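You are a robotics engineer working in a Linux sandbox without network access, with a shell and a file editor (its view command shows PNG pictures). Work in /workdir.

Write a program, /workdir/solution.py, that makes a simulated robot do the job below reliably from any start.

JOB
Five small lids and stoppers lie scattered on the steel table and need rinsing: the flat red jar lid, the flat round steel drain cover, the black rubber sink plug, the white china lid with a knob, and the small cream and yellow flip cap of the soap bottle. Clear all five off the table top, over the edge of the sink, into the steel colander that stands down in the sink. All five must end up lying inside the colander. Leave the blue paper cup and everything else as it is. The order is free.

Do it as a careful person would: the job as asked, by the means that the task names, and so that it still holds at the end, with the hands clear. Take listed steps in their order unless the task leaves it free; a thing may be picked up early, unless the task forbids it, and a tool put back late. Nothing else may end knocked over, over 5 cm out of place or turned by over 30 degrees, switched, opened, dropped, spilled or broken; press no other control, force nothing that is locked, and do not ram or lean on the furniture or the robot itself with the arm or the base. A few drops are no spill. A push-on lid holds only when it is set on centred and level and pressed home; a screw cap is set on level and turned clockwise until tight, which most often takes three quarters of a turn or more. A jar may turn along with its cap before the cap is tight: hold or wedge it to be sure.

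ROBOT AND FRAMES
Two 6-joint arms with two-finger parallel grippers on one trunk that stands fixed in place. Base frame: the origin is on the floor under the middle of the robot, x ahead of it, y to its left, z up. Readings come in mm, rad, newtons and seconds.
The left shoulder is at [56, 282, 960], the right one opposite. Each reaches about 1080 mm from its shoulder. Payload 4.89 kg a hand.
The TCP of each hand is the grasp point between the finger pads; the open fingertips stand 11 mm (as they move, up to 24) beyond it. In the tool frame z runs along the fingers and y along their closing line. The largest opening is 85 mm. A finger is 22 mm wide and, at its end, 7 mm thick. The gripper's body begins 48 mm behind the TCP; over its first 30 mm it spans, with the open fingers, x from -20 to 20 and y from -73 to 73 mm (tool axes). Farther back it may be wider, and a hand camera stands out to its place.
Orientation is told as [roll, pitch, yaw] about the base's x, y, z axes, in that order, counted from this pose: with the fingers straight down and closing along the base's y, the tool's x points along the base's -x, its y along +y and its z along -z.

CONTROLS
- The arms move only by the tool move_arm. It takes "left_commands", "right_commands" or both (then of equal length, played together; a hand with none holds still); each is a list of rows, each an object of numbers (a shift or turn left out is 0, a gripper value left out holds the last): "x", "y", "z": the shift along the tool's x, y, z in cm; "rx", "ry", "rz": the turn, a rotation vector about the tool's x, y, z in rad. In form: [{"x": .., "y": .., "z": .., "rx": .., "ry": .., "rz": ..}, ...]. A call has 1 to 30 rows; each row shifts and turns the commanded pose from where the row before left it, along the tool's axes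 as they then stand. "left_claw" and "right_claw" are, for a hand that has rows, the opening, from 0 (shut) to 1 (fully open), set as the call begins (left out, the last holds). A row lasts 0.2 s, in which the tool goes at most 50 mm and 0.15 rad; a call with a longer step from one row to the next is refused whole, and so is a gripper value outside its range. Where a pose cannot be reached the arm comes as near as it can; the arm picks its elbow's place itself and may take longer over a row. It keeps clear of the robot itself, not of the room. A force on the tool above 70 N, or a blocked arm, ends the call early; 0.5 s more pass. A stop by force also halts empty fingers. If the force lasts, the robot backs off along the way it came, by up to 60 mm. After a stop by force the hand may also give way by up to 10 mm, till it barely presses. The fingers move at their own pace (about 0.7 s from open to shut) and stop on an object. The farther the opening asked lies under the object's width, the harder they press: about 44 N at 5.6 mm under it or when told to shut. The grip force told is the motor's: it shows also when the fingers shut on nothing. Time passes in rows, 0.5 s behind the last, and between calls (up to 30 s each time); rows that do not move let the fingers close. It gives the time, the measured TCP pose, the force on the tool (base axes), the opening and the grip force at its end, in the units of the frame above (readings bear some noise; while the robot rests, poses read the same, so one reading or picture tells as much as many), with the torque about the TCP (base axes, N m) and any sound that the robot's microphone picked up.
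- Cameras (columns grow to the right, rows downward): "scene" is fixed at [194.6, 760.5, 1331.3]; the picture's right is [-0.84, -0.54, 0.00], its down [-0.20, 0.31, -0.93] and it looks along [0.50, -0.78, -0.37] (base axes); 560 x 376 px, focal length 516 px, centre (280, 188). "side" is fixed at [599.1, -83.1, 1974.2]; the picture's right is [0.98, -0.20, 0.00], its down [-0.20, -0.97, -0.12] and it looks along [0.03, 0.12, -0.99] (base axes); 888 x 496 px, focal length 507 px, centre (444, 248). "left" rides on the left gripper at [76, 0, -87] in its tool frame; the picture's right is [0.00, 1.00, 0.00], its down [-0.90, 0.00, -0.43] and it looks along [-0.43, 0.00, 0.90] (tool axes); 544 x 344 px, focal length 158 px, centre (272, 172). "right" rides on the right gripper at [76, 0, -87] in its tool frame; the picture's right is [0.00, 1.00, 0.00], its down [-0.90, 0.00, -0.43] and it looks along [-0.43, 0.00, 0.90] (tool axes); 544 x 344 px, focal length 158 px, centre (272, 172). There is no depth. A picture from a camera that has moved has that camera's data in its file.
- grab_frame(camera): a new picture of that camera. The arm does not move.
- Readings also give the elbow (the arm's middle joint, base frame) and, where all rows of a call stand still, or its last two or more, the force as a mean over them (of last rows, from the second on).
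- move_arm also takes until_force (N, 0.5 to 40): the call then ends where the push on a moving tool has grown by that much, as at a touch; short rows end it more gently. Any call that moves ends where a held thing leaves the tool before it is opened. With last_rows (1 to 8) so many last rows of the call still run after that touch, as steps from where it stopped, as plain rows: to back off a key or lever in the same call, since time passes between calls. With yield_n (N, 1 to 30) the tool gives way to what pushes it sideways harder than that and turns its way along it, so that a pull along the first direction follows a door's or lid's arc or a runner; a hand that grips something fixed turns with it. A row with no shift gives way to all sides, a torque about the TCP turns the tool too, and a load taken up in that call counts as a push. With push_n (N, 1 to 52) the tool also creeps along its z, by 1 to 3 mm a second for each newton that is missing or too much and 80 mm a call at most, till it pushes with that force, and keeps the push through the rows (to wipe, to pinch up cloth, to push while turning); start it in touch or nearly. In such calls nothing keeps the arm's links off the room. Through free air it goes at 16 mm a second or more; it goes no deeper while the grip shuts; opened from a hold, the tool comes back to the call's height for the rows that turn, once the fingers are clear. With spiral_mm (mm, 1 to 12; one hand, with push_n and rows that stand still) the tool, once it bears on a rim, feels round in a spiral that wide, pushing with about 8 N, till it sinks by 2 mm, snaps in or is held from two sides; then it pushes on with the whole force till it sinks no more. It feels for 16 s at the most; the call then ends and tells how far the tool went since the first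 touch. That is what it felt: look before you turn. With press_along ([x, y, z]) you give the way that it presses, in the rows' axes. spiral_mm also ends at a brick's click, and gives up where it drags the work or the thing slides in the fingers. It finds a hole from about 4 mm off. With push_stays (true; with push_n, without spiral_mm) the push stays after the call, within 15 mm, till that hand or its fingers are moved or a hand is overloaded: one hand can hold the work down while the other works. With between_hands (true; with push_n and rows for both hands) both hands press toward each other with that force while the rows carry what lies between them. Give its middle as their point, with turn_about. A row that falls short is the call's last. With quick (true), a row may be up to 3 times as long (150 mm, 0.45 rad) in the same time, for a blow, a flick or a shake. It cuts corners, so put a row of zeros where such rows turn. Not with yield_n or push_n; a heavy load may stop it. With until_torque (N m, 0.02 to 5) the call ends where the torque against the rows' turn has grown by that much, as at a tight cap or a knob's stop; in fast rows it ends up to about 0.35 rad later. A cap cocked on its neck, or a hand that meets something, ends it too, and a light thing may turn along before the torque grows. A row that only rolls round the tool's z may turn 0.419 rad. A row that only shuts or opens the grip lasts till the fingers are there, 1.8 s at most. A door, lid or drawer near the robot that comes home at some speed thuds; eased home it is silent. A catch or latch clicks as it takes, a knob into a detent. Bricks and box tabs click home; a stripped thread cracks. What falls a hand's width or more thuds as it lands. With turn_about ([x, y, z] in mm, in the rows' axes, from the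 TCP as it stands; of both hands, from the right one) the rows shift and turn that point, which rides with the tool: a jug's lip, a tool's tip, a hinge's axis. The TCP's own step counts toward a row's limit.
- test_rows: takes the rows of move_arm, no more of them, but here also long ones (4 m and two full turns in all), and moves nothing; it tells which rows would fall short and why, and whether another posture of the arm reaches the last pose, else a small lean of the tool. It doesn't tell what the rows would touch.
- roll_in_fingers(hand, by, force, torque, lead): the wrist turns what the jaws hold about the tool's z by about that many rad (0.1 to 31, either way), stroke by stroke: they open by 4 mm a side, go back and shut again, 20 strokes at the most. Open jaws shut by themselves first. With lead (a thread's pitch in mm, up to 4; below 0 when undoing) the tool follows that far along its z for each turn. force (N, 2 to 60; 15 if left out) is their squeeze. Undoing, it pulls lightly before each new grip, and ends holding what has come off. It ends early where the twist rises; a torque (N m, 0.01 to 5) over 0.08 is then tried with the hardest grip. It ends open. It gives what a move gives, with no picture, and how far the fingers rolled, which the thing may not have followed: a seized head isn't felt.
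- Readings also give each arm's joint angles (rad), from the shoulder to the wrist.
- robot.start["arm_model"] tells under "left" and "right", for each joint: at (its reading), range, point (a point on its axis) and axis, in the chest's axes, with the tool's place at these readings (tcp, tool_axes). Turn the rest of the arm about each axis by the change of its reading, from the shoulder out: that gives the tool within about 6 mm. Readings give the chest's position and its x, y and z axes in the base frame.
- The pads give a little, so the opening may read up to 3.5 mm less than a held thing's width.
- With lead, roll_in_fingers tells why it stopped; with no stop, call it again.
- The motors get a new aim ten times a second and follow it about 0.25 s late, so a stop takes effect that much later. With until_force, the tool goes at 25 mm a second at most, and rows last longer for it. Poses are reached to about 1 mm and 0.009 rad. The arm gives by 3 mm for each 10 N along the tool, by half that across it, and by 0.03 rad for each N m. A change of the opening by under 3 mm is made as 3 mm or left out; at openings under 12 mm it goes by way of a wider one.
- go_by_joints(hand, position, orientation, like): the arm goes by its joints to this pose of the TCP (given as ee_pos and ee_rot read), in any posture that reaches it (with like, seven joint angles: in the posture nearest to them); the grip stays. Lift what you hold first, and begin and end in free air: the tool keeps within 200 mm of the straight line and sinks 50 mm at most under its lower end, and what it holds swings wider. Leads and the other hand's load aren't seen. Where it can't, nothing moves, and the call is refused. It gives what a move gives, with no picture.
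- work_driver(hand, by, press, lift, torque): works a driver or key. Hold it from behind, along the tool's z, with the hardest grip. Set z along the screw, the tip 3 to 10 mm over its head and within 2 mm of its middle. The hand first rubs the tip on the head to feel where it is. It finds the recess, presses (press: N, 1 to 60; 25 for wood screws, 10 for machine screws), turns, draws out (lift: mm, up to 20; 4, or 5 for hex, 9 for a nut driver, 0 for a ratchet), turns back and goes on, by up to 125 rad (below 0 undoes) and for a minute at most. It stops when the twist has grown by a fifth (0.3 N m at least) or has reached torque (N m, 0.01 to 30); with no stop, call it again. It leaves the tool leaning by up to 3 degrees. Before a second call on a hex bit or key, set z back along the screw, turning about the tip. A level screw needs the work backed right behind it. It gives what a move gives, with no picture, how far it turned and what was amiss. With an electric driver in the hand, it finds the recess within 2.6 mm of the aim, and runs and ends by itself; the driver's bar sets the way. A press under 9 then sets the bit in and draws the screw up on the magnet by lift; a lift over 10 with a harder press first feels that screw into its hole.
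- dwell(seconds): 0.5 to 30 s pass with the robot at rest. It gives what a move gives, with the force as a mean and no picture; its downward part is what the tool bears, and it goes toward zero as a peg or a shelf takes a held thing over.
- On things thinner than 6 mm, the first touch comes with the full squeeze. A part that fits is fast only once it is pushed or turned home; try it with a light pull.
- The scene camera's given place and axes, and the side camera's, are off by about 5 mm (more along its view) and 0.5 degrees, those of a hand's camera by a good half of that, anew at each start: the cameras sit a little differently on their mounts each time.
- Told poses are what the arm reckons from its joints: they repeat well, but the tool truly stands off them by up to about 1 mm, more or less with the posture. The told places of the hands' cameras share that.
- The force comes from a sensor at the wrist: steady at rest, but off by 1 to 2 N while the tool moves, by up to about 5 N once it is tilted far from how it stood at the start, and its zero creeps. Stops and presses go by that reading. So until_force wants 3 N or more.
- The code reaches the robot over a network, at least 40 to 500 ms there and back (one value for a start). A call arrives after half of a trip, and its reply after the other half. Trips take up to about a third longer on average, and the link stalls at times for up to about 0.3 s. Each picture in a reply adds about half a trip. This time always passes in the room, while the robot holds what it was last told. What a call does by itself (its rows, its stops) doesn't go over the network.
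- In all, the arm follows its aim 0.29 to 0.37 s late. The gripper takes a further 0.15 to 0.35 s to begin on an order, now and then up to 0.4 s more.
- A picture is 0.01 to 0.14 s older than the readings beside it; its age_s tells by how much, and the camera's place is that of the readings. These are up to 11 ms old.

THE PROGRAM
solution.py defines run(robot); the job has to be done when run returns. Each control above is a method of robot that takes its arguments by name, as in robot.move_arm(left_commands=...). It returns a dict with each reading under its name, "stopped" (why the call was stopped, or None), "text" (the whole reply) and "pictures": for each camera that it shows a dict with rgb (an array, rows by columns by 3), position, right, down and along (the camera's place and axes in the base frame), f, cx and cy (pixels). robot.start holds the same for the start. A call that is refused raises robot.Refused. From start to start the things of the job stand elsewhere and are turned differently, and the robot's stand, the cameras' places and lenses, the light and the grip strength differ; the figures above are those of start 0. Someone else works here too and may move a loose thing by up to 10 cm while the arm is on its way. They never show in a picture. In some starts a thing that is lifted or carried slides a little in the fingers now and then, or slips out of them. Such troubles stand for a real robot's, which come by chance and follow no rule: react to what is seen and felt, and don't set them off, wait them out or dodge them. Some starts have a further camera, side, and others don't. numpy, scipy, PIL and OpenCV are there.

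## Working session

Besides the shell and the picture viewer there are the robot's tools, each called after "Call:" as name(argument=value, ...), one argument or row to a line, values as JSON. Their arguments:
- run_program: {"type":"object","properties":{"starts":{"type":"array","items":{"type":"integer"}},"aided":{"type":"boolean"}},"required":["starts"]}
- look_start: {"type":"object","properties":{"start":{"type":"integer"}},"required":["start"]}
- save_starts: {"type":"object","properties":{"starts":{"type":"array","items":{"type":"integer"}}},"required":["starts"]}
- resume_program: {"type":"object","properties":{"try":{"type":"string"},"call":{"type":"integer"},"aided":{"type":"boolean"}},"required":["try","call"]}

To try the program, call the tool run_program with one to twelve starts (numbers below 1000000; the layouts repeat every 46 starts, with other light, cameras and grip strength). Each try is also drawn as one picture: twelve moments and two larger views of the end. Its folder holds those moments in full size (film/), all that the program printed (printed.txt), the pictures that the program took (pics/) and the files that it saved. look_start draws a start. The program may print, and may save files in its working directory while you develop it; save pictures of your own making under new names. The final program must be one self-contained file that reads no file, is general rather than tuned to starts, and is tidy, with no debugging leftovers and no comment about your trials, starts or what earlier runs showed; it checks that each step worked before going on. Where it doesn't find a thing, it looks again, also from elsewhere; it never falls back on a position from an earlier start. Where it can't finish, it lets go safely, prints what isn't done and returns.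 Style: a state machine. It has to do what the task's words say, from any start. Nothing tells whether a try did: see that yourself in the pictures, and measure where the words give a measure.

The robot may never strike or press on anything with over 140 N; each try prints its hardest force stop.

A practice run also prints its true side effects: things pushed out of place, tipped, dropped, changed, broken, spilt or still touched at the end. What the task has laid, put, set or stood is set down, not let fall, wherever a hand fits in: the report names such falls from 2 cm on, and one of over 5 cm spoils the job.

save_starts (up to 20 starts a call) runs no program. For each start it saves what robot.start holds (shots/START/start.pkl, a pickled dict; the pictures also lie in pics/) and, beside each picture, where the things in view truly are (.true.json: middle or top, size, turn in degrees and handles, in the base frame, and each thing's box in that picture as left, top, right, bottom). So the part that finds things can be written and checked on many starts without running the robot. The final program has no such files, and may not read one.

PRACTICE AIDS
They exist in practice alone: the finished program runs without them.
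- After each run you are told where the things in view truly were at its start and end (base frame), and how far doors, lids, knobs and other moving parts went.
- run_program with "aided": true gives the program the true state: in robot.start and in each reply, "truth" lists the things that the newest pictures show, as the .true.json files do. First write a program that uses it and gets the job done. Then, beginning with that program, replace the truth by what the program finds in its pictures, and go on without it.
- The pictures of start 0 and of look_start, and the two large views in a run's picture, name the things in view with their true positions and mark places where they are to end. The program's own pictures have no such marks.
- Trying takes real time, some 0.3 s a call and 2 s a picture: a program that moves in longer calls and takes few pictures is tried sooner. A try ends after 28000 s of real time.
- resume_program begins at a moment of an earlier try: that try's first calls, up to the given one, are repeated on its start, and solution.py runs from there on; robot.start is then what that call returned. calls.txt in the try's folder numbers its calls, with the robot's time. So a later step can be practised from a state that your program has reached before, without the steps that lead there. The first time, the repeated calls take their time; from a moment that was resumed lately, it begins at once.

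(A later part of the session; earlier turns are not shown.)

```bash
cd /workdir && cat src/c_plan.py
```

```text
# ---------------------------------------------------------------- the arm and the room
# A pose is (x, y, z, yaw, lean_x, lean_y): the TCP, the turn about the fingers, and the way
# the fingers lean from straight down. A ball is (x, y, z, radius).

ARM_BASE = {"left": np.array([60.0, 420.0]), "right": np.array([60.0, -420.0])}
INWARD = {"left": -1.0, "right": 1.0}
SHOULDER_Z, UPPER_ARM, FOREARM, STRETCH = 960.0, 425.0, 392.0, 812.0
WRIST_INSET, WRIST_LINK, WRIST_TO_TCP, MOST_TWIST = 134.0, 100.0, 242.0, 2.75
CAMERA, GAZE = np.array([76.0, 0.0, -87.0]), np.array([-0.2, 0.0, 0.98])
FINGERS_DOWN = np.diag([-1.0, 1.0, -1.0])
FULLY_OPEN = 85.0
FINGERTIPS = [0, 1, 5, 6]  # among the hand's balls
FOOT_BALLS = 8             # round a thing


def axes_of(poses):
    """The tool's axes, as columns, for one pose or many."""
    poses = np.asarray(poses, float)
    yaw, lean_x, lean_y = poses.reshape(-1, 6)[:, 3:].T
    zero = np.zeros_like(yaw)
    turn = (Rotation.from_rotvec(np.c_[lean_y, -lean_x, zero])
            * Rotation.from_rotvec(np.c_[zero, zero, yaw]))
    return (turn.as_matrix() @ FINGERS_DOWN).reshape(*poses.shape[:-1], 3, 3)


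def pose_of(side, position, angles):
    """The pose for a reading, its yaw within half a turn of the arm's heading."""
    turn = Rotation.from_euler("xyz", angles)
    fingers = turn.apply([0, 0, -1])
    lean = fingers[:2] * np.arccos(min(-fingers[2], 1)) / max(np.hypot(*fingers[:2]), 1e-9)
    yaw = (Rotation.from_rotvec([-lean[1], lean[0], 0]) * turn).as_rotvec()[2]
    heading = heading_of(side, np.array(position) - WRIST_TO_TCP * fingers)
    return np.array([*position, heading + (yaw - heading + np.pi) % (2 * np.pi) - np.pi, *lean])


def heading_of(side, wrists):
    """The direction of the upright plane that the arm bends in."""
    x, y = np.moveaxis(wrists[..., :2] - ARM_BASE[side], -1, 0)
    inset = np.arcsin(np.minimum(WRIST_INSET / np.hypot(x, y), 1))
    return np.arctan2(y, x) - INWARD[side] * inset


def shifted(poses, shift):
    poses = np.array(poses, float)
    poses[..., :3] += shift
    return poses


def tip_length(opening):
    """How far the fingertips stand beyond the TCP."""
    return np.interp(opening, (17, 29, 42, 55, 68, 85), (24.3, 23.9, 22.4, 20.2, 17.0, 11.0))


def hand_balls(opening):
    """Balls that cover the gripper and its camera, in the tool's axes."""
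    half, tip = opening / 2, tip_length(opening)
    finger = np.array([(-6, half + 4, tip - 7, 6), (6, half + 4, tip - 7, 6),
                       (0, half + 9, tip - 26, 12), (0, 0.45 * opening + 22, -25, 17),
                       (0, 52, -70, 22)])
    body = [(0, 0, -75, 30), (0, 0, -115, 43), (0, 0, -160, 43), (0, 0, -200, 45),
            (0, 0, -242, 48), (0, 0, -268, 46), (82, 0, -98, 27), (52, 0, -115, 27),
            (-42, 0, -100, 27)]
    return np.vstack([finger, finger * (1, -1, 1, 1), body])


def arm_balls(side, poses, axes):
    """Centres and radii of balls that cover wrist and forearm, and the joints' leeway in mm."""
    wrist = poses[:, :3] - WRIST_TO_TCP * axes[:, :, 2]
    heading = heading_of(side, wrist)
    ahead = np.c_[np.cos(heading), np.sin(heading), np.zeros_like(heading)]
    across = np.cross([0, 0, 1], ahead)
    link = np.cross(axes[:, :, 2], across)
    link /= np.linalg.norm(link, axis=1, keepdims=True)
    middle = wrist - WRIST_LINK * link
    inward = INWARD[side] * across
    outer = middle - WRIST_INSET * inward
    shoulder = np.append(ARM_BASE[side], SHOULDER_Z)
    reach = np.linalg.norm(outer - shoulder, axis=1)
    bend = np.clip((UPPER_ARM ** 2 + reach ** 2 - FOREARM ** 2) / (2 * UPPER_ARM * reach), -1, 1)
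    rise = np.arcsin((outer[:, 2] - SHOULDER_Z) / reach) + np.arccos(bend)
    elbow = shoulder + UPPER_ARM * np.c_[ahead[:, :2] * np.cos(rise)[:, None], np.sin(rise)]
    centres = [middle + step * link for step in (-25, 10, 50)]
    centres += [outer + step * inward for step in (-20, 25, 70)]
    centres += [outer + 7 * inward + share * (elbow - outer) for share in np.linspace(0.1, 1, 9)]
    radii = [47] * 6 + [46] * 7 + [62] * 2
    leeway = np.c_[STRETCH - reach, reach - 220, 100 * (MOST_TWIST - np.abs(poses[:, 3] - heading))]
    return np.stack(centres, 1), np.array(radii), leeway


def bowl_height(radius):
    return np.interp(radius, BOWL_RADII, BOWL_HEIGHTS)


def colander_distances():
    """Signed distance to the colander, by mm from its axis and mm over the sink's floor."""
    radius, z = np.mgrid[0:400, 0:400] + np.array([0, SINK_FLOOR_Z])[:, None, None]
    wall = (z <= bowl_height(radius)) & (z >= bowl_height(radius - 8) - 25) & (radius <= 120)
    solid = wall | ((radius >= 112) & (radius <= 150) & (np.abs(z - 834) <= 5))
    return distance_transform_edt(~solid) - distance_transform_edt(solid)


def prism_distance(beside, above):
    """Signed distance to an upright solid, from how far a point is beside it and above it."""
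    return (np.hypot(np.maximum(beside, 0), np.maximum(above, 0))
            + np.minimum(np.maximum(beside, above), 0))


@dataclass
class Thing:
    """One of the five, where it was last seen."""
    kind: Kind
    place: np.ndarray
    base: float = TABLE_Z
    flap: np.ndarray = None  # the middle of the cap's flip lid

    def posts(self):
        kind = self.kind
        posts = [(*self.place, kind.radius, self.base + max(kind.outline, 12)),
                 (*self.place, kind.grip / 2, self.base + kind.height)]
        if self.flap is not None:
            posts.append((*self.flap, 16, self.base + kind.height + 8))
        return posts

    def moved(self, shift):
        flap = None if self.flap is None else self.flap + shift
        return Thing(self.kind, self.place + shift, self.base, flap)

    def shift_from(self, other):
        swing = 0 if self.flap is None else np.linalg.norm(self.flap - other.flap)
        return max(np.linalg.norm(self.place - other.place), swing / 2)

    def balls(self, pose):
        """Balls round the thing's foot, in the axes of a tool that holds it at this pose."""
        turns = np.linspace(0, 2 * np.pi, FOOT_BALLS, endpoint=False)
        ring = self.place + (self.kind.radius - 3) * np.c_[np.cos(turns), np.sin(turns)]
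        balls = np.c_[ring, np.tile((self.base + 3, 3), (FOOT_BALLS, 1))]
        if self.flap is not None:
            balls = np.vstack([balls, (*self.flap, self.base + FLAP_HEIGHT, 16)])
        return np.c_[(balls[:, :3] - pose[:3]) @ axes_of(pose), balls[:, 3]]


class Room:
    """What is known of the surroundings."""
    COLANDER = colander_distances()

    def __init__(self, sink):
        self.sink = sink
        self.colander = self.bottle = self.cup = None
        self.bottle_doubt = 26.0  # how far the clear bottle may be from where it is seen
        self.things = {}    # by kind: those that are still to be cleared
        self.contents = {}  # by kind: those in the colander, placed from its middle

    def posts(self, ignore=None):
        posts = list(FITTINGS + (*self.sink, 0, 0))
        if self.cup is not None:
            posts.append((*self.cup, 48, 995))
        if self.bottle is not None:
            posts += [(*self.bottle, radius + self.bottle_doubt, top)
                      for radius, top in BOTTLE_STEPS]
        for kind, thing in self.things.items():
            if kind is not ignore:
                posts += thing.posts()
        return posts

    def free_places(self, grid, kind, base=TABLE_Z):
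        """Where on the table or the sink's floor a thing may lie, given all else that is known."""
        x, y = grid.x - self.sink[0], grid.y - self.sink[1]
        from_sink = rounded_square(x, y, SINK_HALF, SINK_CORNER)
        if base < TABLE_Z:
            return (from_sink < -kind.radius) & (grid.distance(self.colander) > RIM_EDGES[0])
        free = (x > TABLE_LOW[0]) & (x < TABLE_HIGH[0]) & (y > -150) & (from_sink > 0)
        for post in self.posts(kind):
            free &= grid.distance(post[:2]) > post[2]
        return free

    def spout(self):
        turns = np.linspace(0, np.pi, 11)
        share = np.r_[0.5 - 0.5 * np.cos(turns), 1]
        places = self.sink + SPOUT_FOOT + np.outer(share, SPOUT_OUTLET - SPOUT_FOOT)
        return np.c_[places, np.r_[1171 + 101 * np.sin(turns), 1142], np.full(12, 24)]

    def distance(self, points, ignore=None):
        """How far points are from the nearest obstacle."""
        x, y, z = np.moveaxis(points.astype("f4"), -1, 0)
        into_sink = -rounded_square(x - self.sink[0], y - self.sink[1], SINK_HALF - 4, SINK_CORNER)
        nearest = np.minimum(prism_distance(into_sink, z - TABLE_Z), z - SINK_FLOOR_Z)
        nearest = np.minimum(nearest, self.sink[0] + TABLE_HIGH[0] - x)
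        for post_x, post_y, radius, top in np.float32(self.posts(ignore)):
            beside = np.sqrt((x - post_x) ** 2 + (y - post_y) ** 2) - radius
            nearest = np.minimum(nearest, prism_distance(beside, z - top))
        for ball_x, ball_y, ball_z, radius in np.float32(self.spout()):
            apart = np.sqrt((x - ball_x) ** 2 + (y - ball_y) ** 2 + (z - ball_z) ** 2)
            nearest = np.minimum(nearest, apart - radius)
        if self.colander is not None:
            cells = np.hypot(x - self.colander[0], y - self.colander[1]), z - SINK_FLOOR_Z
            row, column = (np.clip(cell, 0, 399).astype(int) for cell in cells)
            nearest = np.minimum(nearest, self.COLANDER[row, column])
        return nearest

    def gaps(self, side, poses, balls, ignore=None):
        """For each pose, the room left round each ball of hand and arm and at each joint."""
        flat = poses.reshape(-1, 6)
        axes = axes_of(flat)
        centres, radii, leeway = arm_balls(side, flat, axes)
        held = flat[:, None, :3] + balls[:, :3] @ axes.transpose(0, 2, 1)
        room = self.distance(np.hstack([held, centres]), ignore) - np.r_[balls[:, 3], radii]
        return np.c_[room, leeway].reshape(*poses.shape[:-1], -1)


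# ---------------------------------------------------------------- planning

class NoWay(Exception):
    """No clear pose or path was found."""


def risk(gaps):
    """Cost of a run of poses: slight where they come near something, steep where they hit it."""
    cost = (np.maximum(15 - gaps, 0) / 15) ** 2 * 0.3 + np.maximum(-gaps, 0)
    return cost.sum(-1).mean(-1) + np.maximum(-gaps.min((-2, -1)), 0)


def evolve(cost, seeds, spread, rounds=10, keep=12, brood=14):
    """The cheapest candidate that is found by breeding the best seeds."""
    random = np.random.default_rng(0)
    pool, costs = seeds, cost(seeds)
    for step in range(rounds):
        best = np.argsort(costs)[:keep]
        young = np.repeat(pool[best], brood, 0)
        young = young + (random.normal(size=young.shape) * spread * 0.85 ** step
                         * (random.random(young.shape) < 0.6))
        pool, costs = np.vstack([pool[best], young]), np.r_[costs[best], cost(young)]
    return pool[np.argmin(costs)]


def combinations(*ranges):
    return np.stack(np.meshgrid(*ranges, indexing="ij"), -1).reshape(-1, len(ranges)).astype(float)


def between(first, last, count):
    """Poses along straight moves; the new axis is the last but one."""
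    share = np.linspace(0, 1, count)[:, None]
    return first[..., None, :] * (1 - share) + last[..., None, :] * share


def beyond(high, low, depth):
    """The pose that lies so much deeper on the line from a high pose through a low one."""
    return low + (low - high) * depth / (high[2] - low[2])


def effort(steps):
    """Length of moves, with a radian counted as 100 mm."""
    return np.linalg.norm(steps[..., :3], axis=-1) + 100 * np.linalg.norm(steps[..., 3:], axis=-1)


def plan_path(room, side, start, goal, balls):
    """Corners of a clear way from one pose to another."""
    def corners_of(vias):
        ends = [np.broadcast_to(pose, (len(vias), 1, 6)) for pose in (start, goal)]
        return np.hstack([ends[0], vias.reshape(-1, 2, 6), ends[1]])

    def gaps_of(vias, count):
        corners = corners_of(vias)
        poses = between(corners[:, :-1], corners[:, 1:], count).reshape(len(vias), -1, 6)
        return room.gaps(side, poses, balls)

    def cost(vias):
        return risk(gaps_of(vias, 14)) + effort(np.diff(corners_of(vias), axis=1)).sum(1) / 1500

    def lifted(pose, z, pull):
        back = ARM_BASE[side] - pose[:2]
        return shifted(pose, (*(pull * back / np.linalg.norm(back)), max(z - pose[2], 0)))

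    given = room.gaps(side, np.array([start, goal]), balls).min(0)
    if (room.gaps(side, between(start, goal, 50), balls) >= np.minimum(given - 1, 15)).all():
        return [goal]
    seeds = np.array([np.r_[lifted(start, z, first), lifted(goal, z, second)] for z, first, second
                      in combinations((900, 980, 1020, 1070, 1140, 1230), (0, 90), (0, 90))])
    vias = seeds[np.argmin(cost(seeds))]
    if (gaps_of(vias[None], 50) < np.minimum(given - 1, 15)).any():
        vias = evolve(cost, seeds, np.tile([60, 60, 50, 0.3, 0.12, 0.12], 2), keep=8, brood=10)
        if (gaps_of(vias[None], 50) < np.minimum(given, 0) - 2).any():
            raise NoWay("no clear path")
    return [vias[:6], vias[6:], goal]


def plan_look(room, side, target, distance, turn=0.0):
    """A pose from which the open hand's camera sees a point, steeply if it can."""
    wanted = heading_of(side, target) + turn

    def poses_of(angles):
        poses = np.c_[np.tile(target, (len(angles), 1)), angles]
        return shifted(poses, -axes_of(poses) @ (CAMERA + distance * GAZE))

    def gaps_of(angles):
        return room.gaps(side, poses_of(angles)[:, None], hand_balls(FULLY_OPEN))

    def cost(angles):
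        return (risk(gaps_of(angles) - 10) + 0.3 * (angles[:, 0] - wanted) ** 2
                + 2 * (angles[:, 1:] ** 2).sum(1))

    leans = (-0.3, 0, 0.3, 0.6)
    seeds = combinations(wanted + np.array([-0.8, 0, 0.8]), leans, leans)
    angles = evolve(cost, seeds, np.array([0.3, 0.15, 0.15]), rounds=6)[None]
    if gaps_of(angles).min() < 0:
        raise NoWay("no clear pose to look from")
    return poses_of(angles)[0]


@dataclass
class Grasp:
    side: str
    pitch: float       # the lean of the fingers, about their closing line
    hover: np.ndarray
    touch: np.ndarray
    cost: float


def pitched(positions, yaw, pitch):
    """Poses that lean about the closing line alone, so that both fingertips are level."""
    return np.c_[positions, yaw, pitch * np.cos(yaw), pitch * np.sin(yaw)]


def grasp_poses(thing, yaw, pitch):
    """Poses over a thing, and where the fingertips' lower edge will touch beside its grip."""
    kind = thing.kind
    poses = pitched(np.zeros((len(yaw), 3)), yaw, pitch)
    axes = axes_of(poses)
    tip = tip_length(kind.gap) * axes[:, :, 2]
    aim = tip + 6 * np.clip(pitch / 0.35, -1, 1)[:, None] * axes[:, :, 0]
    poses[:, :2] = thing.place - aim[:, :2]
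    poses[:, 2] = thing.base + kind.touch - tip[:, 2] + 11 * np.abs(np.sin(pitch))
    rise = kind.height - kind.touch + 22
    return shifted(poses, -rise * axes[:, :, 2] / -axes[:, 2:, 2]), poses


def plan_grasp(room, side, thing, failed_yaws=()):
    """The clearest and most upright way for one hand to take a thing, or None."""
    yaw, pitch = combinations(heading_of(side, thing.place) + np.linspace(-2.7, 2.7, 55),
                              np.linspace(-0.9, 0.9, 25)).T
    hover, touch = grasp_poses(thing, yaw, pitch)
    line = between(hover, shifted(touch, (0, 0, 3)), 4)
    gaps = room.gaps(side, line, hand_balls(thing.kind.gap), thing.kind)
    wide = room.gaps(side, hover[:, None], hand_balls(FULLY_OPEN), thing.kind)
    costs = (risk(gaps) + risk(wide) + 4 * pitch ** 2
             + 0.03 * (yaw - heading_of(side, thing.place)) ** 2)
    for failed in failed_yaws:
        costs += 0.6 * np.exp(-((yaw - failed) / 0.4) ** 2)
    clear = ((gaps.min((1, 2)) > -1) & (wide.min((1, 2)) > -1)
             & (np.abs(pitch) >= thing.kind.least_pitch))
    if thing.flap is not None:
        flap_x, flap_y = thing.flap - thing.place
        askew = np.abs(np.sin(yaw - np.arctan2(flap_y, flap_x)))
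        costs, clear = costs + 3 * askew ** 4, clear & (askew < 0.76)
    if not clear.any():
        return None
    best = np.argmin(np.where(clear, costs, np.inf))
    return Grasp(side, pitch[best], hover[best], touch[best], costs[best])


@dataclass
class Load:
    """A thing in a hand; the vectors are in the tool's axes."""
    kind: Kind
    pitch: float
    balls: np.ndarray
    foot: np.ndarray
    up: np.ndarray

    @classmethod
    def taken(cls, thing, pose, pitch):
        axes = axes_of(pose)
        return cls(thing.kind, pitch, thing.balls(pose),
                   (np.append(thing.place, thing.base) - pose[:3]) @ axes, axes[2])

    def placed(self, pose, base):
        """The thing as it lies when it is let go at a pose."""
        axes = axes_of(pose)
        flap = (pose[:3] + axes @ self.balls[-1, :3])[:2] if self.kind is CAP else None
        return Thing(self.kind, (pose[:3] + axes @ self.foot)[:2], base, flap)


def plan_staging(room, side, load):
    """Poses over and at a free spot of the table where the right hand can take the load."""
    x, y, twist = combinations(room.sink[0] + np.arange(-230, 60, 25),
                               room.sink[1] + np.arange(270, 560, 25), np.linspace(-2.6, 2.6, 14)).T
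    spots = np.c_[x, y, np.full_like(x, TABLE_Z)]
    poses = pitched(spots, heading_of(side, spots) + twist, np.full_like(x, load.pitch))
    poses = shifted(poses, -axes_of(poses) @ load.foot)
    line = between(shifted(poses, (0, 0, 45)), shifted(poses, (0, 0, 10)), 2)
    gaps = room.gaps(side, line, np.vstack([hand_balls(load.kind.gap), load.balls]))
    free = np.min([np.hypot(x - post[0], y - post[1]) - post[2] for post in room.posts()], 0)
    stretch = np.linalg.norm(spots[:, :2] - ARM_BASE["right"], axis=1)
    costs = (risk(gaps) + (np.maximum(load.kind.radius + 60 - free, 0) / 20) ** 2
             + (np.maximum(stretch - 780, 0) / 40) ** 2 + 0.03 * twist ** 2
             + 0.3 * (np.maximum(room.sink[1] + 340 - y, 0) / 70) ** 2
             + 0.3 * (np.maximum(room.sink[0] - 160 - x, 0) / 70) ** 2)
    best = np.argmin(costs)
    if gaps[best].min() < -1:
        raise NoWay("no free spot on the table")
    return line[best, 0], poses[best]


def plan_set_down(room, load, blocked=()):
    """Poses over the colander and on its floor for the right hand, with the load near level
    and beside what lies there already. The cap's flip lid may brush the wall: it folds."""
    kind = load.kind
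    hand = hand_balls(kind.gap)
    low_balls = np.vstack([hand[FINGERTIPS], load.balls[:FOOT_BALLS]])

    def poses_of(plans):
        poses = np.c_[room.colander + plans[:, :2], np.zeros(len(plans)), plans[:, 2:5]]
        axes = axes_of(poses)
        poses = shifted(poses, -axes @ load.foot)
        low = poses[:, None, :3] + low_balls[:, :3] @ axes.transpose(0, 2, 1)
        floor = bowl_height(np.linalg.norm(low[..., :2] - room.colander, axis=2))
        poses[:, 2] += (floor + low_balls[:, 3] - low[..., 2]).max(1)
        slant = np.c_[plans[:, 5:], np.ones(len(plans))]
        return shifted(poses, slant * (ENTRY_Z - poses[:, 2:3])), poses

    def gaps_of(plans, count):
        entry, floor = poses_of(plans)
        line = between(entry, floor, count)
        gaps = room.gaps("right", line, np.vstack([low_balls, np.delete(hand, FINGERTIPS, 0)]))
        gaps[:, :, :len(low_balls)] += np.linspace(0, 1, count)[:, None] ** 4 * 20
        return gaps

    def cost(plans, caution):
        floor = poses_of(plans)[1]
        axes = axes_of(floor)
        crowding = sum(6 * np.exp(-((plans[:, :2] - spot) ** 2).sum(1) / 900) for spot in blocked)
        lobes = [(plans[:, :2], kind.radius)]
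        if kind is CAP:
            flap = floor[:, :3] + axes @ load.balls[-1, :3] - (*room.colander, 0)
            lobes.append((flap[:, :2], 8))
            crowding += np.maximum(bowl_height(np.hypot(*flap[:, :2].T) + 16) - flap[:, 2], 0) / 4
        for other in room.contents.values():
            for x, y, radius, top in other.posts():
                for place, size in lobes:
                    overlap = radius + size + 8 - np.linalg.norm(place - (x, y), axis=1)
                    crowding += np.clip(overlap / 25, 0, 1.5) * ((top - other.base) / 25) ** 2
        tilt = np.arccos(np.minimum((axes @ load.up)[:, 2], 1))
        perch = np.maximum((floor[:, :3] + axes @ load.foot)[:, 2] - BOWL_HEIGHTS[0] - 25, 0)
        return (caution * risk(gaps_of(plans, 7)) + crowding + 4 * tilt ** 2 + perch / 2
                + ((np.hypot(*plans[:, :2].T) - 34) / 14) ** 2 + 2 * (plans[:, 5:] ** 2).sum(1)
                + 0.03 * (plans[:, 2] - heading_of("right", room.colander)) ** 2)

    turn, twist, lean_x, lean_y = combinations(np.arange(8) * np.pi / 4, np.linspace(-2.4, 2.4, 7),
                                               (-0.2, 0, 0.25), (-0.45, -0.2, 0, 0.2)).T
    seeds = np.c_[34 * np.cos(turn), 34 * np.sin(turn), heading_of("right", room.colander) + twist,
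                  lean_x, lean_y, -0.7 * lean_x, -0.7 * lean_y]
    spread = np.array([12, 12, 0.3, 0.1, 0.1, 0.12, 0.12])
    # Where the arm is hemmed in, search more widely and make do with a higher place.
    for keep, caution, least_gap in ((12, 2, 1), (60, 2, -2), (60, 10, -3)):
        plan = evolve(partial(cost, caution=caution), seeds, spread, 14, keep)[None]
        if gaps_of(plan, 30).min() > least_gap:
            entry, floor = poses_of(plan)
            return entry[0], floor[0]
    raise NoWay("no clear way down into the colander")
```

```bash
cd /workdir && cat src/d_job.py
```

```text
# ---------------------------------------------------------------- moving

class Bumped(Exception):
    """A move through free air was stopped or fell short."""


class Slipped(Exception):
    """The load has left the fingers."""


class Hand:
    """One arm with its gripper and camera. Every move starts from the measured pose."""

    def __init__(self, robot, side):
        self.robot, self.side = robot, side
        self.load = None
        self.trail = []  # the poses at which the moves since the last grip began
        self.note(robot.start)
        self.opening = self.width

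    def note(self, reply):
        self.pose = pose_of(self.side, reply[f"{self.side}_ee_pos"], reply[f"{self.side}_ee_rot"])
        self.width = reply[f"{self.side}_width"]

    def balls(self):
        if self.load is None:
            return hand_balls(self.opening)
        return np.vstack([hand_balls(self.width), self.load.balls])

    def send(self, rows, **options):
        """Play rows; tells whether they were stopped."""
        reply = self.robot.move_arm(**{f"{self.side}_commands": rows}, **options)
        self.note(reply)
        if self.load is not None:
            if reply["stopped"]:
                self.note(self.robot.dwell(seconds=0.5))
            if self.width < 0.4 * self.load.kind.grip:
                raise Slipped()
        return bool(reply["stopped"])

    def slide(self, goal, stride, **options):
        """Go straight to a pose; tells whether the move was stopped."""
        change = goal - self.pose
        turn = abs(change[3]) + np.linalg.norm(change[4:])
        count = int(max(np.linalg.norm(change[:3]) / stride, turn / 0.14)) + 1
        poses = between(self.pose, goal, count + 1)
        axes = axes_of(poses)
        shifts = np.einsum("ni,nij->nj", np.diff(poses[:, :3], axis=0), axes[:-1]) / 10
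        turns = Rotation.from_matrix(axes[:-1].transpose(0, 2, 1) @ axes[1:]).as_rotvec()
        rows = [dict(zip(("x", "y", "z", "rx", "ry", "rz"), row))
                for row in np.c_[shifts, turns].tolist()]
        return any(self.send(rows[i:i + 30], **options) for i in range(0, count, 30))

    def go(self, goal, stride=40):
        """Go through free air; a move that fails is taken back."""
        start = self.pose
        if self.slide(goal, stride) or np.linalg.norm((goal - self.pose)[:3]) > 10:
            self.slide(start, 20)
            raise Bumped("a move did not reach its end")
        self.trail.append(start)

    def feel(self, goal):
        """Go slowly toward a pose; tells whether something was touched."""
        self.trail.append(self.pose)
        return self.slide(goal, 4, until_force=4)

    def draw_back(self):
        self.go(shifted(self.pose, -50 * axes_of(self.pose)[:, 2]), 25)

    def set_opening(self, opening):
        if abs(opening - self.opening) > 1:
            self.opening = opening
            self.send([{"z": 0.0}], **{f"{self.side}_claw": opening / FULLY_OPEN})

    def let_go(self):
        """Open the fingers no wider than they need to come clear."""
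        load, self.load = self.load, None
        self.set_opening(load.kind.gap)

    def look(self):
        picture = self.robot.grab_frame(camera=self.side)["pictures"][self.side]
        return View(picture, laden=self.load is not None)


# ---------------------------------------------------------------- the job

PARKED = {"left": np.array([540, 590, 1200, 0.4, 0, 0]),
          "right": np.array([480, -300, 1225, 0, 0, 0])}
# High poses of the right hand from which the sink and what stands round it can be seen.
LOOKOUTS = np.array([(470, -130, 1225, 0, 0, 0), (600, -150, 1225, 0, 0, 0),
                     (720, -100, 1200, -0.6, 0.16, -0.12), (680, -280, 1225, 0, 0.2, 0),
                     (520, -300, 1225, 0, 0.2, 0)])
MORE_LOOKOUTS = np.array([(600, -330, 1225, 0.6, 0.2, 0), (620, 20, 1225, -0.9, 0.15, -0.25),
                          (640, -200, 1260, 0, 0.35, 0)])
# Points to look at, from the middle of the sink.
TABLE_POINTS = np.array([(-170, 640), (130, 620), (-20, 480), (130, 330), (-170, 320)])
SINK_POINTS = np.array([(50, 130), (-110, 130), (-110, -60), (20, -110)])
MOST_PITCH_TO_CARRY = 0.31
MOST_SHIFT = 14.0  # a thing that has moved farther needs a new plan
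MOST_TRIES, MOST_SEARCHES, MOST_TROUBLES = 12, 7, 8


class State(Enum):
    FIND_SINK = auto()
    PINPOINT_BOTTLE = auto()
    SEARCH = auto()
    CHOOSE = auto()
    APPROACH = auto()
    LOOK_AGAIN = auto()
    GRASP = auto()
    BRING_NEARER = auto()
    CARRY = auto()
    SET_DOWN = auto()
    VERIFY = auto()
    RECOVER = auto()
    PUT_BACK = auto()
    FINISH = auto()
    DONE = auto()


class Job:
    """Each state has a method of its name, which does the step and returns the next state."""

    def __init__(self, robot):
        self.robot = robot
        self.hands = {side: Hand(robot, side) for side in ("left", "right")}
        self.hand = self.hands["right"]
        self.room = None
        self.thing = None  # the one being worked on, where it was last seen or held
        self.grasp_plan = self.entry = self.floor = None
        self.blocked = []  # spots in the colander where the load came to bear too high
        self.tries = dict.fromkeys(KINDS, 0)
        self.failed_yaws = {kind: [] for kind in KINDS}
        self.searches = self.troubles = 0
        self.table_seen = False  # since the last thing was taken up

    def run(self):
        state = State.FIND_SINK
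        while state is not State.DONE:
            state = self.step(state)

    def step(self, state):
        try:
            return getattr(self, state.name.lower())()
        except Slipped:
            self.thing = self.hand.load.placed(self.hand.pose, TABLE_Z)
            self.hand.load = None
            print(f"The {self.thing.kind.name} has slipped out of the fingers.")
            return State.RECOVER
        except (NoWay, Bumped, self.robot.Refused) as trouble:
            print(f"Trouble in {state.name}: {trouble}.")
            return self.after_trouble(state)

    def after_trouble(self, state):
        self.troubles += 1
        if state is State.FINISH:
            return State.DONE
        if state in (State.FIND_SINK, State.PUT_BACK):
            return State.FINISH
        if state in (State.APPROACH, State.GRASP, State.BRING_NEARER, State.CARRY):
            self.shun_grasp()
        return State.CHOOSE if self.hand.load is None else State.PUT_BACK

    # ---- shared steps

    def shun_grasp(self):
        self.failed_yaws[self.thing.kind].append(self.grasp_plan.hover[3])

    def travel(self, goal):
        hand = self.hand
        for corner in plan_path(self.room, hand.side, hand.pose, goal, hand.balls()):
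            if effort(corner - hand.pose) > 1:
                hand.go(corner)

    def use(self, side):
        """Work with this hand from now on, with the other out of the way."""
        if side != self.hand.side:
            self.travel(PARKED[self.hand.side])
            self.hand = self.hands[side]

    def look_at(self, places, z, distance, turns):
        """Views of those places that the camera can get over, with the hand turned so."""
        hand, views = self.hand, []
        for place, turn in zip(places, turns):
            with suppress(NoWay):
                self.travel(plan_look(self.room, hand.side, np.append(place, z), distance, turn))
                if hand.load is None:
                    hand.set_opening(FULLY_OPEN)
                views.append(hand.look())
        if not views:
            raise NoWay("no clear pose to look from")
        return views

    def look_round(self, place, z):
        """Views of a place from three sides."""
        return self.look_at(place + ((30, 55), (-60, 0), (30, -55)), z, 230, (0.5, 0, -0.5))

    def find_near(self, views, last, reach, doubt=0.0):
        """A thing within reach of where it was, on the table or on the sink's floor."""
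        grid = Grid.around(last.place, reach + 90, 1.25)
        near = np.min([grid.distance(post[:2]) for post in last.posts()], 0) < reach
        free = self.room.free_places(grid, last.kind, last.base)
        return find_thing(views, grid, last.kind, last.base, near & free, doubt)

    def best_grasp(self, thing):
        """The right hand's grasp if it is fit to carry with, else the better of the two."""
        right, left = (plan_grasp(self.room, side, thing, self.failed_yaws[thing.kind])
                       for side in ("right", "left"))
        if right is not None and abs(right.pitch) < MOST_PITCH_TO_CARRY:
            return right
        return min(filter(None, (left, right)), key=lambda grasp: grasp.cost, default=None)

    def left_over(self):
        room = self.room
        return [kind for kind in KINDS
                if room is None or kind in room.things or kind not in room.contents]

    def count_in(self, thing):
        self.room.contents[thing.kind] = thing.moved(-self.room.colander)

    # ---- states

    def find_sink(self):
        """Find the sink, the colander and the bottle from above them all."""
        left, right = self.hands["left"], self.hands["right"]
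        for hand in (left, right):
            hand.set_opening(FULLY_OPEN)
            hand.go(shifted(hand.pose, (0, 0, PARKED[hand.side][2] - hand.pose[2])))
        left.go(PARKED["left"])
        views = []
        for lookouts in (LOOKOUTS, MORE_LOOKOUTS):
            for pose in lookouts:
                right.go(pose)
                views.append(right.look())
            sink = find_sink(views)
            if sink is not None:
                self.room = room = Room(sink)
                room.colander, room.bottle = find_colander(views, sink), find_bottle(views, sink)
                if room.colander is not None and room.bottle is not None:
                    break
        if self.room is None or self.room.colander is None:
            raise NoWay("the sink with the colander is not in sight")
        return State.SEARCH if self.room.bottle is None else State.PINPOINT_BOTTLE

    def pinpoint_bottle(self):
        """A bottle that stands before the sink is in the arm's way: see it from straight above."""
        room, hand = self.room, self.hand
        above = np.array([*room.bottle, 1312, 0.9, 0, 0])
        above = shifted(above, -axes_of(above) @ CAMERA)
        if room.gaps("right", above, hand.balls()).min() > 5:
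            self.travel(above)
            hand.look()
        return State.SEARCH

    def search(self):
        """Look over the table, each time from other places, for the cup and the things."""
        room = self.room
        turn = (0, -0.6, 0.6)[self.searches % 3]
        self.searches += 1
        self.use("left")
        views = self.look_at(room.sink + TABLE_POINTS, TABLE_Z, 290, [turn] * len(TABLE_POINTS))
        grid = Grid(room.sink + (-350, 150), room.sink + (380, 880), 2)
        cup = find_cup(views, grid)
        room.cup = room.cup if cup is None else cup
        room.things = {kind: thing for kind, thing in room.things.items() if thing.base < TABLE_Z}
        for kind in (RED_LID, PLUG, CHINA_LID, CAP, COVER):
            doubt = 0.1 if kind in room.contents else 0
            thing = find_thing(views, grid, kind, TABLE_Z, room.free_places(grid, kind), doubt)
            if thing is not None:
                room.things[kind] = thing
        self.table_seen = True
        return State.CHOOSE

    def choose(self):
        """Take the flat things first, so that they lie lowest, unless the cap is in their way."""
        room = self.room
        wanted = [kind for kind in self.left_over() if self.tries[kind] < MOST_TRIES]
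        if self.troubles >= MOST_TROUBLES:
            return State.FINISH
        known = [room.things[kind] for kind in wanted if kind in room.things]
        cap = room.things.get(CAP)
        if cap is not None:
            known.sort(key=lambda thing: thing is not cap and
                       np.linalg.norm(thing.place - cap.flap) < thing.kind.radius + 30)
        for thing in known:
            self.thing, self.grasp_plan = thing, self.best_grasp(thing)
            if self.grasp_plan is not None:
                self.tries[thing.kind] += 1
                return State.APPROACH
        look = (wanted or not self.table_seen) and self.searches < MOST_SEARCHES
        return State.SEARCH if look else State.FINISH

    def approach(self):
        """Hover over the thing and see that it is still there."""
        self.use(self.grasp_plan.side)
        self.hand.set_opening(FULLY_OPEN)
        self.travel(self.grasp_plan.hover)
        thing = self.find_near([self.hand.look()], self.thing, 20)
        if thing is None or thing.shift_from(self.thing) > MOST_SHIFT:
            return State.LOOK_AGAIN
        self.thing = self.room.things[thing.kind] = thing
        return State.GRASP

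    def look_again(self):
        """Draw back and seek the thing round its old place."""
        hand, room, last = self.hand, self.room, self.thing
        hand.draw_back()
        del room.things[last.kind]
        thing = self.find_near(self.look_round(last.place, max(last.base, RIM_Z)), last, 135)
        if thing is None:
            return State.CHOOSE
        self.thing = room.things[last.kind] = thing
        if thing.shift_from(last) > MOST_SHIFT:
            return State.CHOOSE
        self.travel(self.grasp_plan.hover)
        return State.GRASP

    def grasp(self):
        """Feel down beside the thing's grip, shut, lift, and check that it is held."""
        hand, thing, kind, plan = self.hand, self.thing, self.thing.kind, self.grasp_plan
        (hover,), (touch,) = grasp_poses(thing, plan.hover[3:4], np.array([plan.pitch]))
        hand.set_opening(kind.gap)
        hand.go(hover)
        hand.feel(beyond(hover, touch, 7))
        if hand.pose[2] < touch[2] + 4.5:
            hand.go(shifted(hand.pose, (0, 0, kind.back_off)))
            hand.set_opening(0)
            if abs(hand.width - kind.grip) < kind.slack:
                del self.room.things[kind]
                self.room.contents.pop(kind, None)
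                self.table_seen, self.blocked = False, []
                hand.load, hand.trail = Load.taken(thing, hand.pose, plan.pitch), []
                hand.go(shifted(hover, (0, 0, 8)), 12)
                fit = hand.side == "right" and abs(plan.pitch) < MOST_PITCH_TO_CARRY
                return State.CARRY if fit or thing.base < TABLE_Z else State.BRING_NEARER
            hand.set_opening(kind.gap)
        hand.go(hover, 20)
        self.shun_grasp()
        return State.CHOOSE

    def bring_nearer(self):
        """Set the load down on the table where the right hand can take it upright."""
        hand, load = self.hand, self.hand.load
        over, spot = plan_staging(self.room, hand.side, load)
        self.travel(over)
        hand.go(shifted(spot, (0, 0, 18)), 15)
        if not hand.feel(shifted(spot, (0, 0, -10))):
            raise NoWay("the table was not felt")
        self.room.things[load.kind] = load.placed(hand.pose, TABLE_Z)
        hand.let_go()
        hand.go(shifted(over, (0, 0, 10)), 20)
        return State.CHOOSE

    def carry(self):
        """Bring the load over the colander and see that the colander is where it was."""
        room, hand = self.room, self.hand
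        for _ in range(4):
            self.entry, self.floor = plan_set_down(room, hand.load, self.blocked)
            self.travel(self.entry)
            colander = find_colander([hand.look()], room.sink)
            if colander is None:
                colander = find_colander(self.look_round(room.colander, TABLE_Z), room.sink)
            if colander is None:
                break
            shift, room.colander = colander - room.colander, colander
            if np.linalg.norm(shift) < 10:
                self.entry, self.floor = shifted([self.entry, self.floor], (*shift, 0))
                self.travel(self.entry)
                return State.SET_DOWN
        raise NoWay("the colander is not in sight")

    def set_down(self):
        """Lower the load till it bears on the colander or on what lies in it, and let go."""
        hand = self.hand
        hand.feel(beyond(self.entry, self.floor, 12))
        thing = hand.load.placed(hand.pose, BOWL_HEIGHTS[0])
        if hand.pose[2] > self.floor[2] + (34, 42, 55)[len(self.blocked)]:
            self.blocked.append(thing.place - self.room.colander)
            hand.go(self.entry, 20)
            return State.CARRY if len(self.blocked) < 3 else State.PUT_BACK
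        self.thing = thing
        self.count_in(thing)
        hand.let_go()
        hand.go(self.entry, 20)
        return State.VERIFY

    def verify(self):
        """See that the thing has stayed in the colander."""
        room = self.room
        self.hand.set_opening(FULLY_OPEN)
        views = [self.hand.look()]
        colander = find_colander(views, room.sink)
        room.colander = room.colander if colander is None else colander
        thing = find_inside(views, room.colander, self.thing.kind)
        if thing is None:
            return State.RECOVER
        self.count_in(thing)
        return State.CHOOSE

    def recover(self):
        """Look round for a thing that has slipped or is not seen where it was let go."""
        hand, room, lost = self.hand, self.room, self.thing
        over_colander = np.linalg.norm(lost.place - room.colander) < RIM_EDGES[0]
        if over_colander:
            self.count_in(lost)
            if hand.pose[2] < ENTRY_Z - 5:
                hand.go(self.entry, 20)
            thing = None
        else:
            views = self.look_round(lost.place, TABLE_Z)
            thing = self.find_near(views, Thing(lost.kind, lost.place), 220)
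        from_sink = rounded_square(*(lost.place - room.sink), SINK_HALF, SINK_CORNER)
        if thing is None and from_sink < 150:
            self.use("right")
            views = self.look_at(room.sink + SINK_POINTS, RIM_Z, 250, [0] * len(SINK_POINTS))
            thing = self.find_near(views, Thing(lost.kind, room.sink, SINK_FLOOR_Z), 260)
            inside = find_inside(views, room.colander, lost.kind)
            if inside is not None:
                self.count_in(inside)
        if thing is not None:
            room.things[lost.kind] = thing
        return State.CHOOSE

    def put_back(self):
        """Take the load back the way it came and set it down where it lay."""
        hand = self.hand
        grip, *way = hand.trail or [hand.pose]
        for pose in reversed(way):
            hand.slide(pose, 30)
        hand.feel(shifted(grip, (0, 0, -4)))
        self.room.things[self.thing.kind] = hand.load.placed(hand.pose, self.thing.base)
        hand.let_go()
        hand.draw_back()
        return State.CHOOSE

    def finish(self):
        """Tell what is left and take the working hand clear."""
        hand = self.hand
        names = ", ".join(kind.name for kind in self.left_over())
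        print(f"Not in the colander: {names}." if names else "All five lie in the colander.")
        if hand.load is not None:
            hand.feel(shifted(hand.pose, (0, 0, SINK_FLOOR_Z - hand.pose[2])))
            hand.let_go()
        if self.room is not None:
            self.travel(PARKED[hand.side])
        return State.DONE


def run(robot):
    Job(robot).run()
```

```bash
cd /workdir && cat hooks.py rep.py data.py v1.py; ls runs
```

```text
# ================= dev hooks
import pickle as _pk, time as _tm
_NAMES={RED_LID:'red jar lid',COVER:'steel drain cover',PLUG:'sink plug',CHINA_LID:'sugar bowl lid',CAP:'soap bottle cap'}
np.set_printoptions(precision=2,suppress=True,linewidth=200)
import builtins as _b
_out=[]
def print(*a): _out.append(' '.join(map(str,a)))
class _Spy:
    def __init__(s,robot): s.r=robot; s.start=robot.start; s.Refused=robot.Refused; s.log=[]; s.T={}; s.state=''; s.n=0; s.clock=0; s.job=None; s.see(robot.start)
    def see(s,r):
        for t in r.get('truth',[]): s.T[t['name']]=t
    def __getattr__(s,name):
        def call(**kw):
            r=getattr(s.r,name)(**kw); s.n+=1; s.see(r); s.clock=r.get('clock',s.clock)
            if r.get('stopped') and 'as much as' not in r['stopped']: print('   STOP',s.n,r['stopped'][:200])
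            if 'until_force' in kw: s.low=r[s.job.hand.side+'_ee_pos'][2]
            if name=='grab_frame':
                j=s.job; s.log.append(dict(n=s.n,state=s.state,kind=j.thing.kind.name if j.thing else None,laden=j.hand.load is not None,pic=list(r['pictures'].values())[0],truth=dict(s.T),now=[t['name'] for t in r.get('truth',[])],pose=j.hand.pose,side=kw['camera'],sink=None if j.room is None else j.room.sink))
            return r
        return call
def _err(spy,name,p):
    if p is None: return 'NONE'
    t=spy.T.get(name); return str(np.round(p).astype(int))+('' if t is None else 'e%s'%np.round(p-t['centre'][:2]).astype(int))
_DROPS=[]
_slide=Hand.slide
def _slide_drop(h,goal,stride,**o):
    job=_JOB[0]
    if h.load is not None and not o and _DROPS and _SPY[0].state in('CARRY','BRING_NEARER'):
        for d in _DROPS:
            if d[0] is not h.load.kind: continue
            for p in between(h.pose,goal,60):
                q=h.load.placed(p,0).place; r=job.room; fs=rounded_square(*(q-r.sink),SINK_HALF,SINK_CORNER)
                if (d[1]=='gap' and fs<-d[0].radius-6 and np.linalg.norm(q-r.colander)>120) or (d[1]=='table' and fs>60 and np.linalg.norm(q-job.thing.place)>40):
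                    _DROPS.remove(d); _slide(h,shifted(p,(0,0,d[2])),stride); print('   DROP',d[0].name,d[1],h.pose,q-r.sink,r.colander-r.sink)
                    for c in (d[0].gap/85,0.): h.note(h.robot.move_arm(**{h.side+'_commands':[{'z':0.}],h.side+'_claw':c}))
                    raise Slipped()
    return _slide(h,goal,stride,**o)
Hand.slide=_slide_drop
_JOB=[None]; _SPY=[None]
_ARM=[(RED_LID,'gap',0),(COVER,'gap',0),(PLUG,'table',60),(CHINA_LID,'table',50),(CAP,'table',50)]
def run(robot):
    spy=_Spy(robot); job=Job(spy); spy.job=job; _JOB[0]=job; _SPY[0]=spy; _DROPS[:]=_ARM; state=State.FIND_SINK; t0=_tm.process_time()
    try:
        while state is not State.DONE:
            spy.state=state.name; n0=spy.n; nxt=job.step(state); r=job.room; h=job.hand; k=job.thing.kind if job.thing else None; x=''
            if state is State.FIND_SINK and r: x='sink %s col %s bottle %s'%(np.round(r.sink),_err(spy,'colander',r.colander),_err(spy,'dish soap bottle',r.bottle))
            elif state is State.SEARCH: x='cup %s '%_err(spy,'paper cup',r.cup)+' '.join(q.name[:5]+_err(spy,_NAMES[q],t.place) for q,t in r.things.items())
            elif state is State.CHOOSE and nxt is State.APPROACH: x='%s %s pitch %.2f yaw %.2f'%(k.name,job.grasp_plan.side,job.grasp_plan.pitch,job.grasp_plan.hover[3])
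            elif state in (State.APPROACH,State.LOOK_AGAIN): x=_err(spy,_NAMES[k],r.things[k].place if k in r.things else None)
            elif state is State.CARRY: x='col %s floor %s'%(_err(spy,'colander',r.colander),job.floor)
            elif state is State.SET_DOWN and nxt is State.VERIFY: x='%s high %.1f tilt %s'%(k.name,spy.low-job.floor[2],spy.T.get(_NAMES[k],{}).get('tilt'))
            elif state in (State.VERIFY,State.RECOVER): t=spy.T.get(_NAMES[k],{}); x='%s in %s out %s z %s tilt %s'%(k.name,_err(spy,_NAMES[k],r.contents[k].place+r.colander) if k in r.contents else '-',_err(spy,_NAMES[k],r.things[k].place) if k in r.things else '-',t.get('centre',[0,0,0])[2],t.get('tilt'))
            elif k is not None and _NAMES[k] in spy.T: t=spy.T[_NAMES[k]]; x='w %.1f true %s tilt %s'%(h.width,t['centre'],t.get('tilt'))
            else: x='w %.1f'%h.width
            print('%3d %3.0fs %-12s %s -> %s'%(n0,spy.clock,state.name,x,nxt.name)); state=nxt
    finally:
        print('cpu %.0f'%(_tm.process_time()-t0)); _pk.dump(spy.log,open('log.pkl','wb')); open('trace.txt','w').write('\n'.join(_out))
import sys,glob,re
run=sys.argv[1]; pat=sys.argv[2] if len(sys.argv)>2 else None
for d in sorted(glob.glob(f'runs/{int(run):03d}_start*'),key=lambda d:int(d.split('start')[1])):
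    L=open(d+'/trace.txt').read().split('\n'); print('==',d,len(L))
    for i,l in enumerate(L):
        odd=re.search(r'STOP|DROP|RECOVER|NONE|Not in|Error|Traceback|GRASP .*-> CHOOSE|LOOK_AGAIN|Trouble|PUT_BACK|SEARCH .*[a-z]\[.*NEVER|^[A-Z_]+:|BACK_OUT',l) and 'FIND_SINK' not in l or 'NONE' in l
        if (pat and re.search(pat,l)) or (not pat and odd): print(l[:170])
import pickle,glob,numpy as np
NAMES={'red jar lid':'red jar lid','steel drain cover':'steel drain cover','rubber sink plug':'sink plug','china lid':'sugar bowl lid','soap bottle cap':'soap bottle cap'}
def logs(first=9):
    for d in sorted(glob.glob('runs/*_start*')):
        if int(d[5:8])<first: continue
        try: L=pickle.load(open(d+'/log.pkl','rb'))
        except Exception: continue
        if L and isinstance(L[0],dict) and L[0].get('truth'): yield d[5:],L
import pickle,numpy as np,cv2
from PIL import Image
from main import *
def crop(e,p,h=60,k=4):
    pic=e['pic']; A=np.array([pic[q] for q in('right','down','along')]); l=A@(np.array(p)-pic['position']); u,v=int(pic['cx']+pic['f']*l[0]/l[2]),int(pic['cy']+pic['f']*l[1]/l[2])
    im=np.pad(pic['rgb'],((h,h),(h,h),(0,0)))[max(v,0):max(v,0)+2*h,max(u,0):max(u,0)+2*h]
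    return cv2.resize(im,(2*h*k//1,2*h*k//1),interpolation=cv2.INTER_CUBIC)
def sheet(ims,n,name):
    while len(ims)%n: ims.append(np.zeros_like(ims[0]))
    Image.fromarray(np.vstack([np.hstack(ims[i:i+n]) for i in range(0,len(ims),n)])).save(name)
if __name__=='__main__':
    ims=[]
    for s in (1,20):
        L=pickle.load(open(f'runs/012_start{s}/log.pkl','rb'))
        for e in [e for e in L if e['state']=='APPROACH' and e['kind']=='soap bottle cap'][:2]:
            ims.append(crop(e,e['truth']['soap bottle cap']['centre'],75,2))
    for s in (1,5,6,13):
        L=pickle.load(open(f'runs/012_start{s}/log.pkl','rb'))
        for e in [e for e in L if e['state']=='VERIFY' and e['kind']=='rubber sink plug']:
            ims.append(crop(e,e['truth']['sink plug']['centre'],50,3))
    sheet(ims,4,'tmp.png')
003_start0
004_start1
004_start2
004_start3
004_start4
004_start5
004_start6
005_start10
005_start11
005_start12
005_start13
005_start14
005_start15
005_start16
005_start17
005_start18
005_start7
005_start8
005_start9
006_start19
006_start20
006_start21
006_start22
006_start23
006_start24
006_start25
006_start26
006_start27
006_start28
006_start29
006_start46
007_start1
008_start0
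009_start0
009_start1
009_start2
009_start3
009_start4
009_start5
009_start6
009_start7
010_start4
011_start12
011_start15
011_start4
012_start1
012_start13
012_start18
012_start20
012_start22
012_start25
012_start26
012_start29
012_start5
012_start6
012_start9
013_start10
013_start11
013_start12
013_start14
013_start15
013_start16
013_start17
013_start19
013_start47
013_start66
013_start75
013_start8
014_start121
014_start21
014_start24
014_start59
014_start64
014_start71
```

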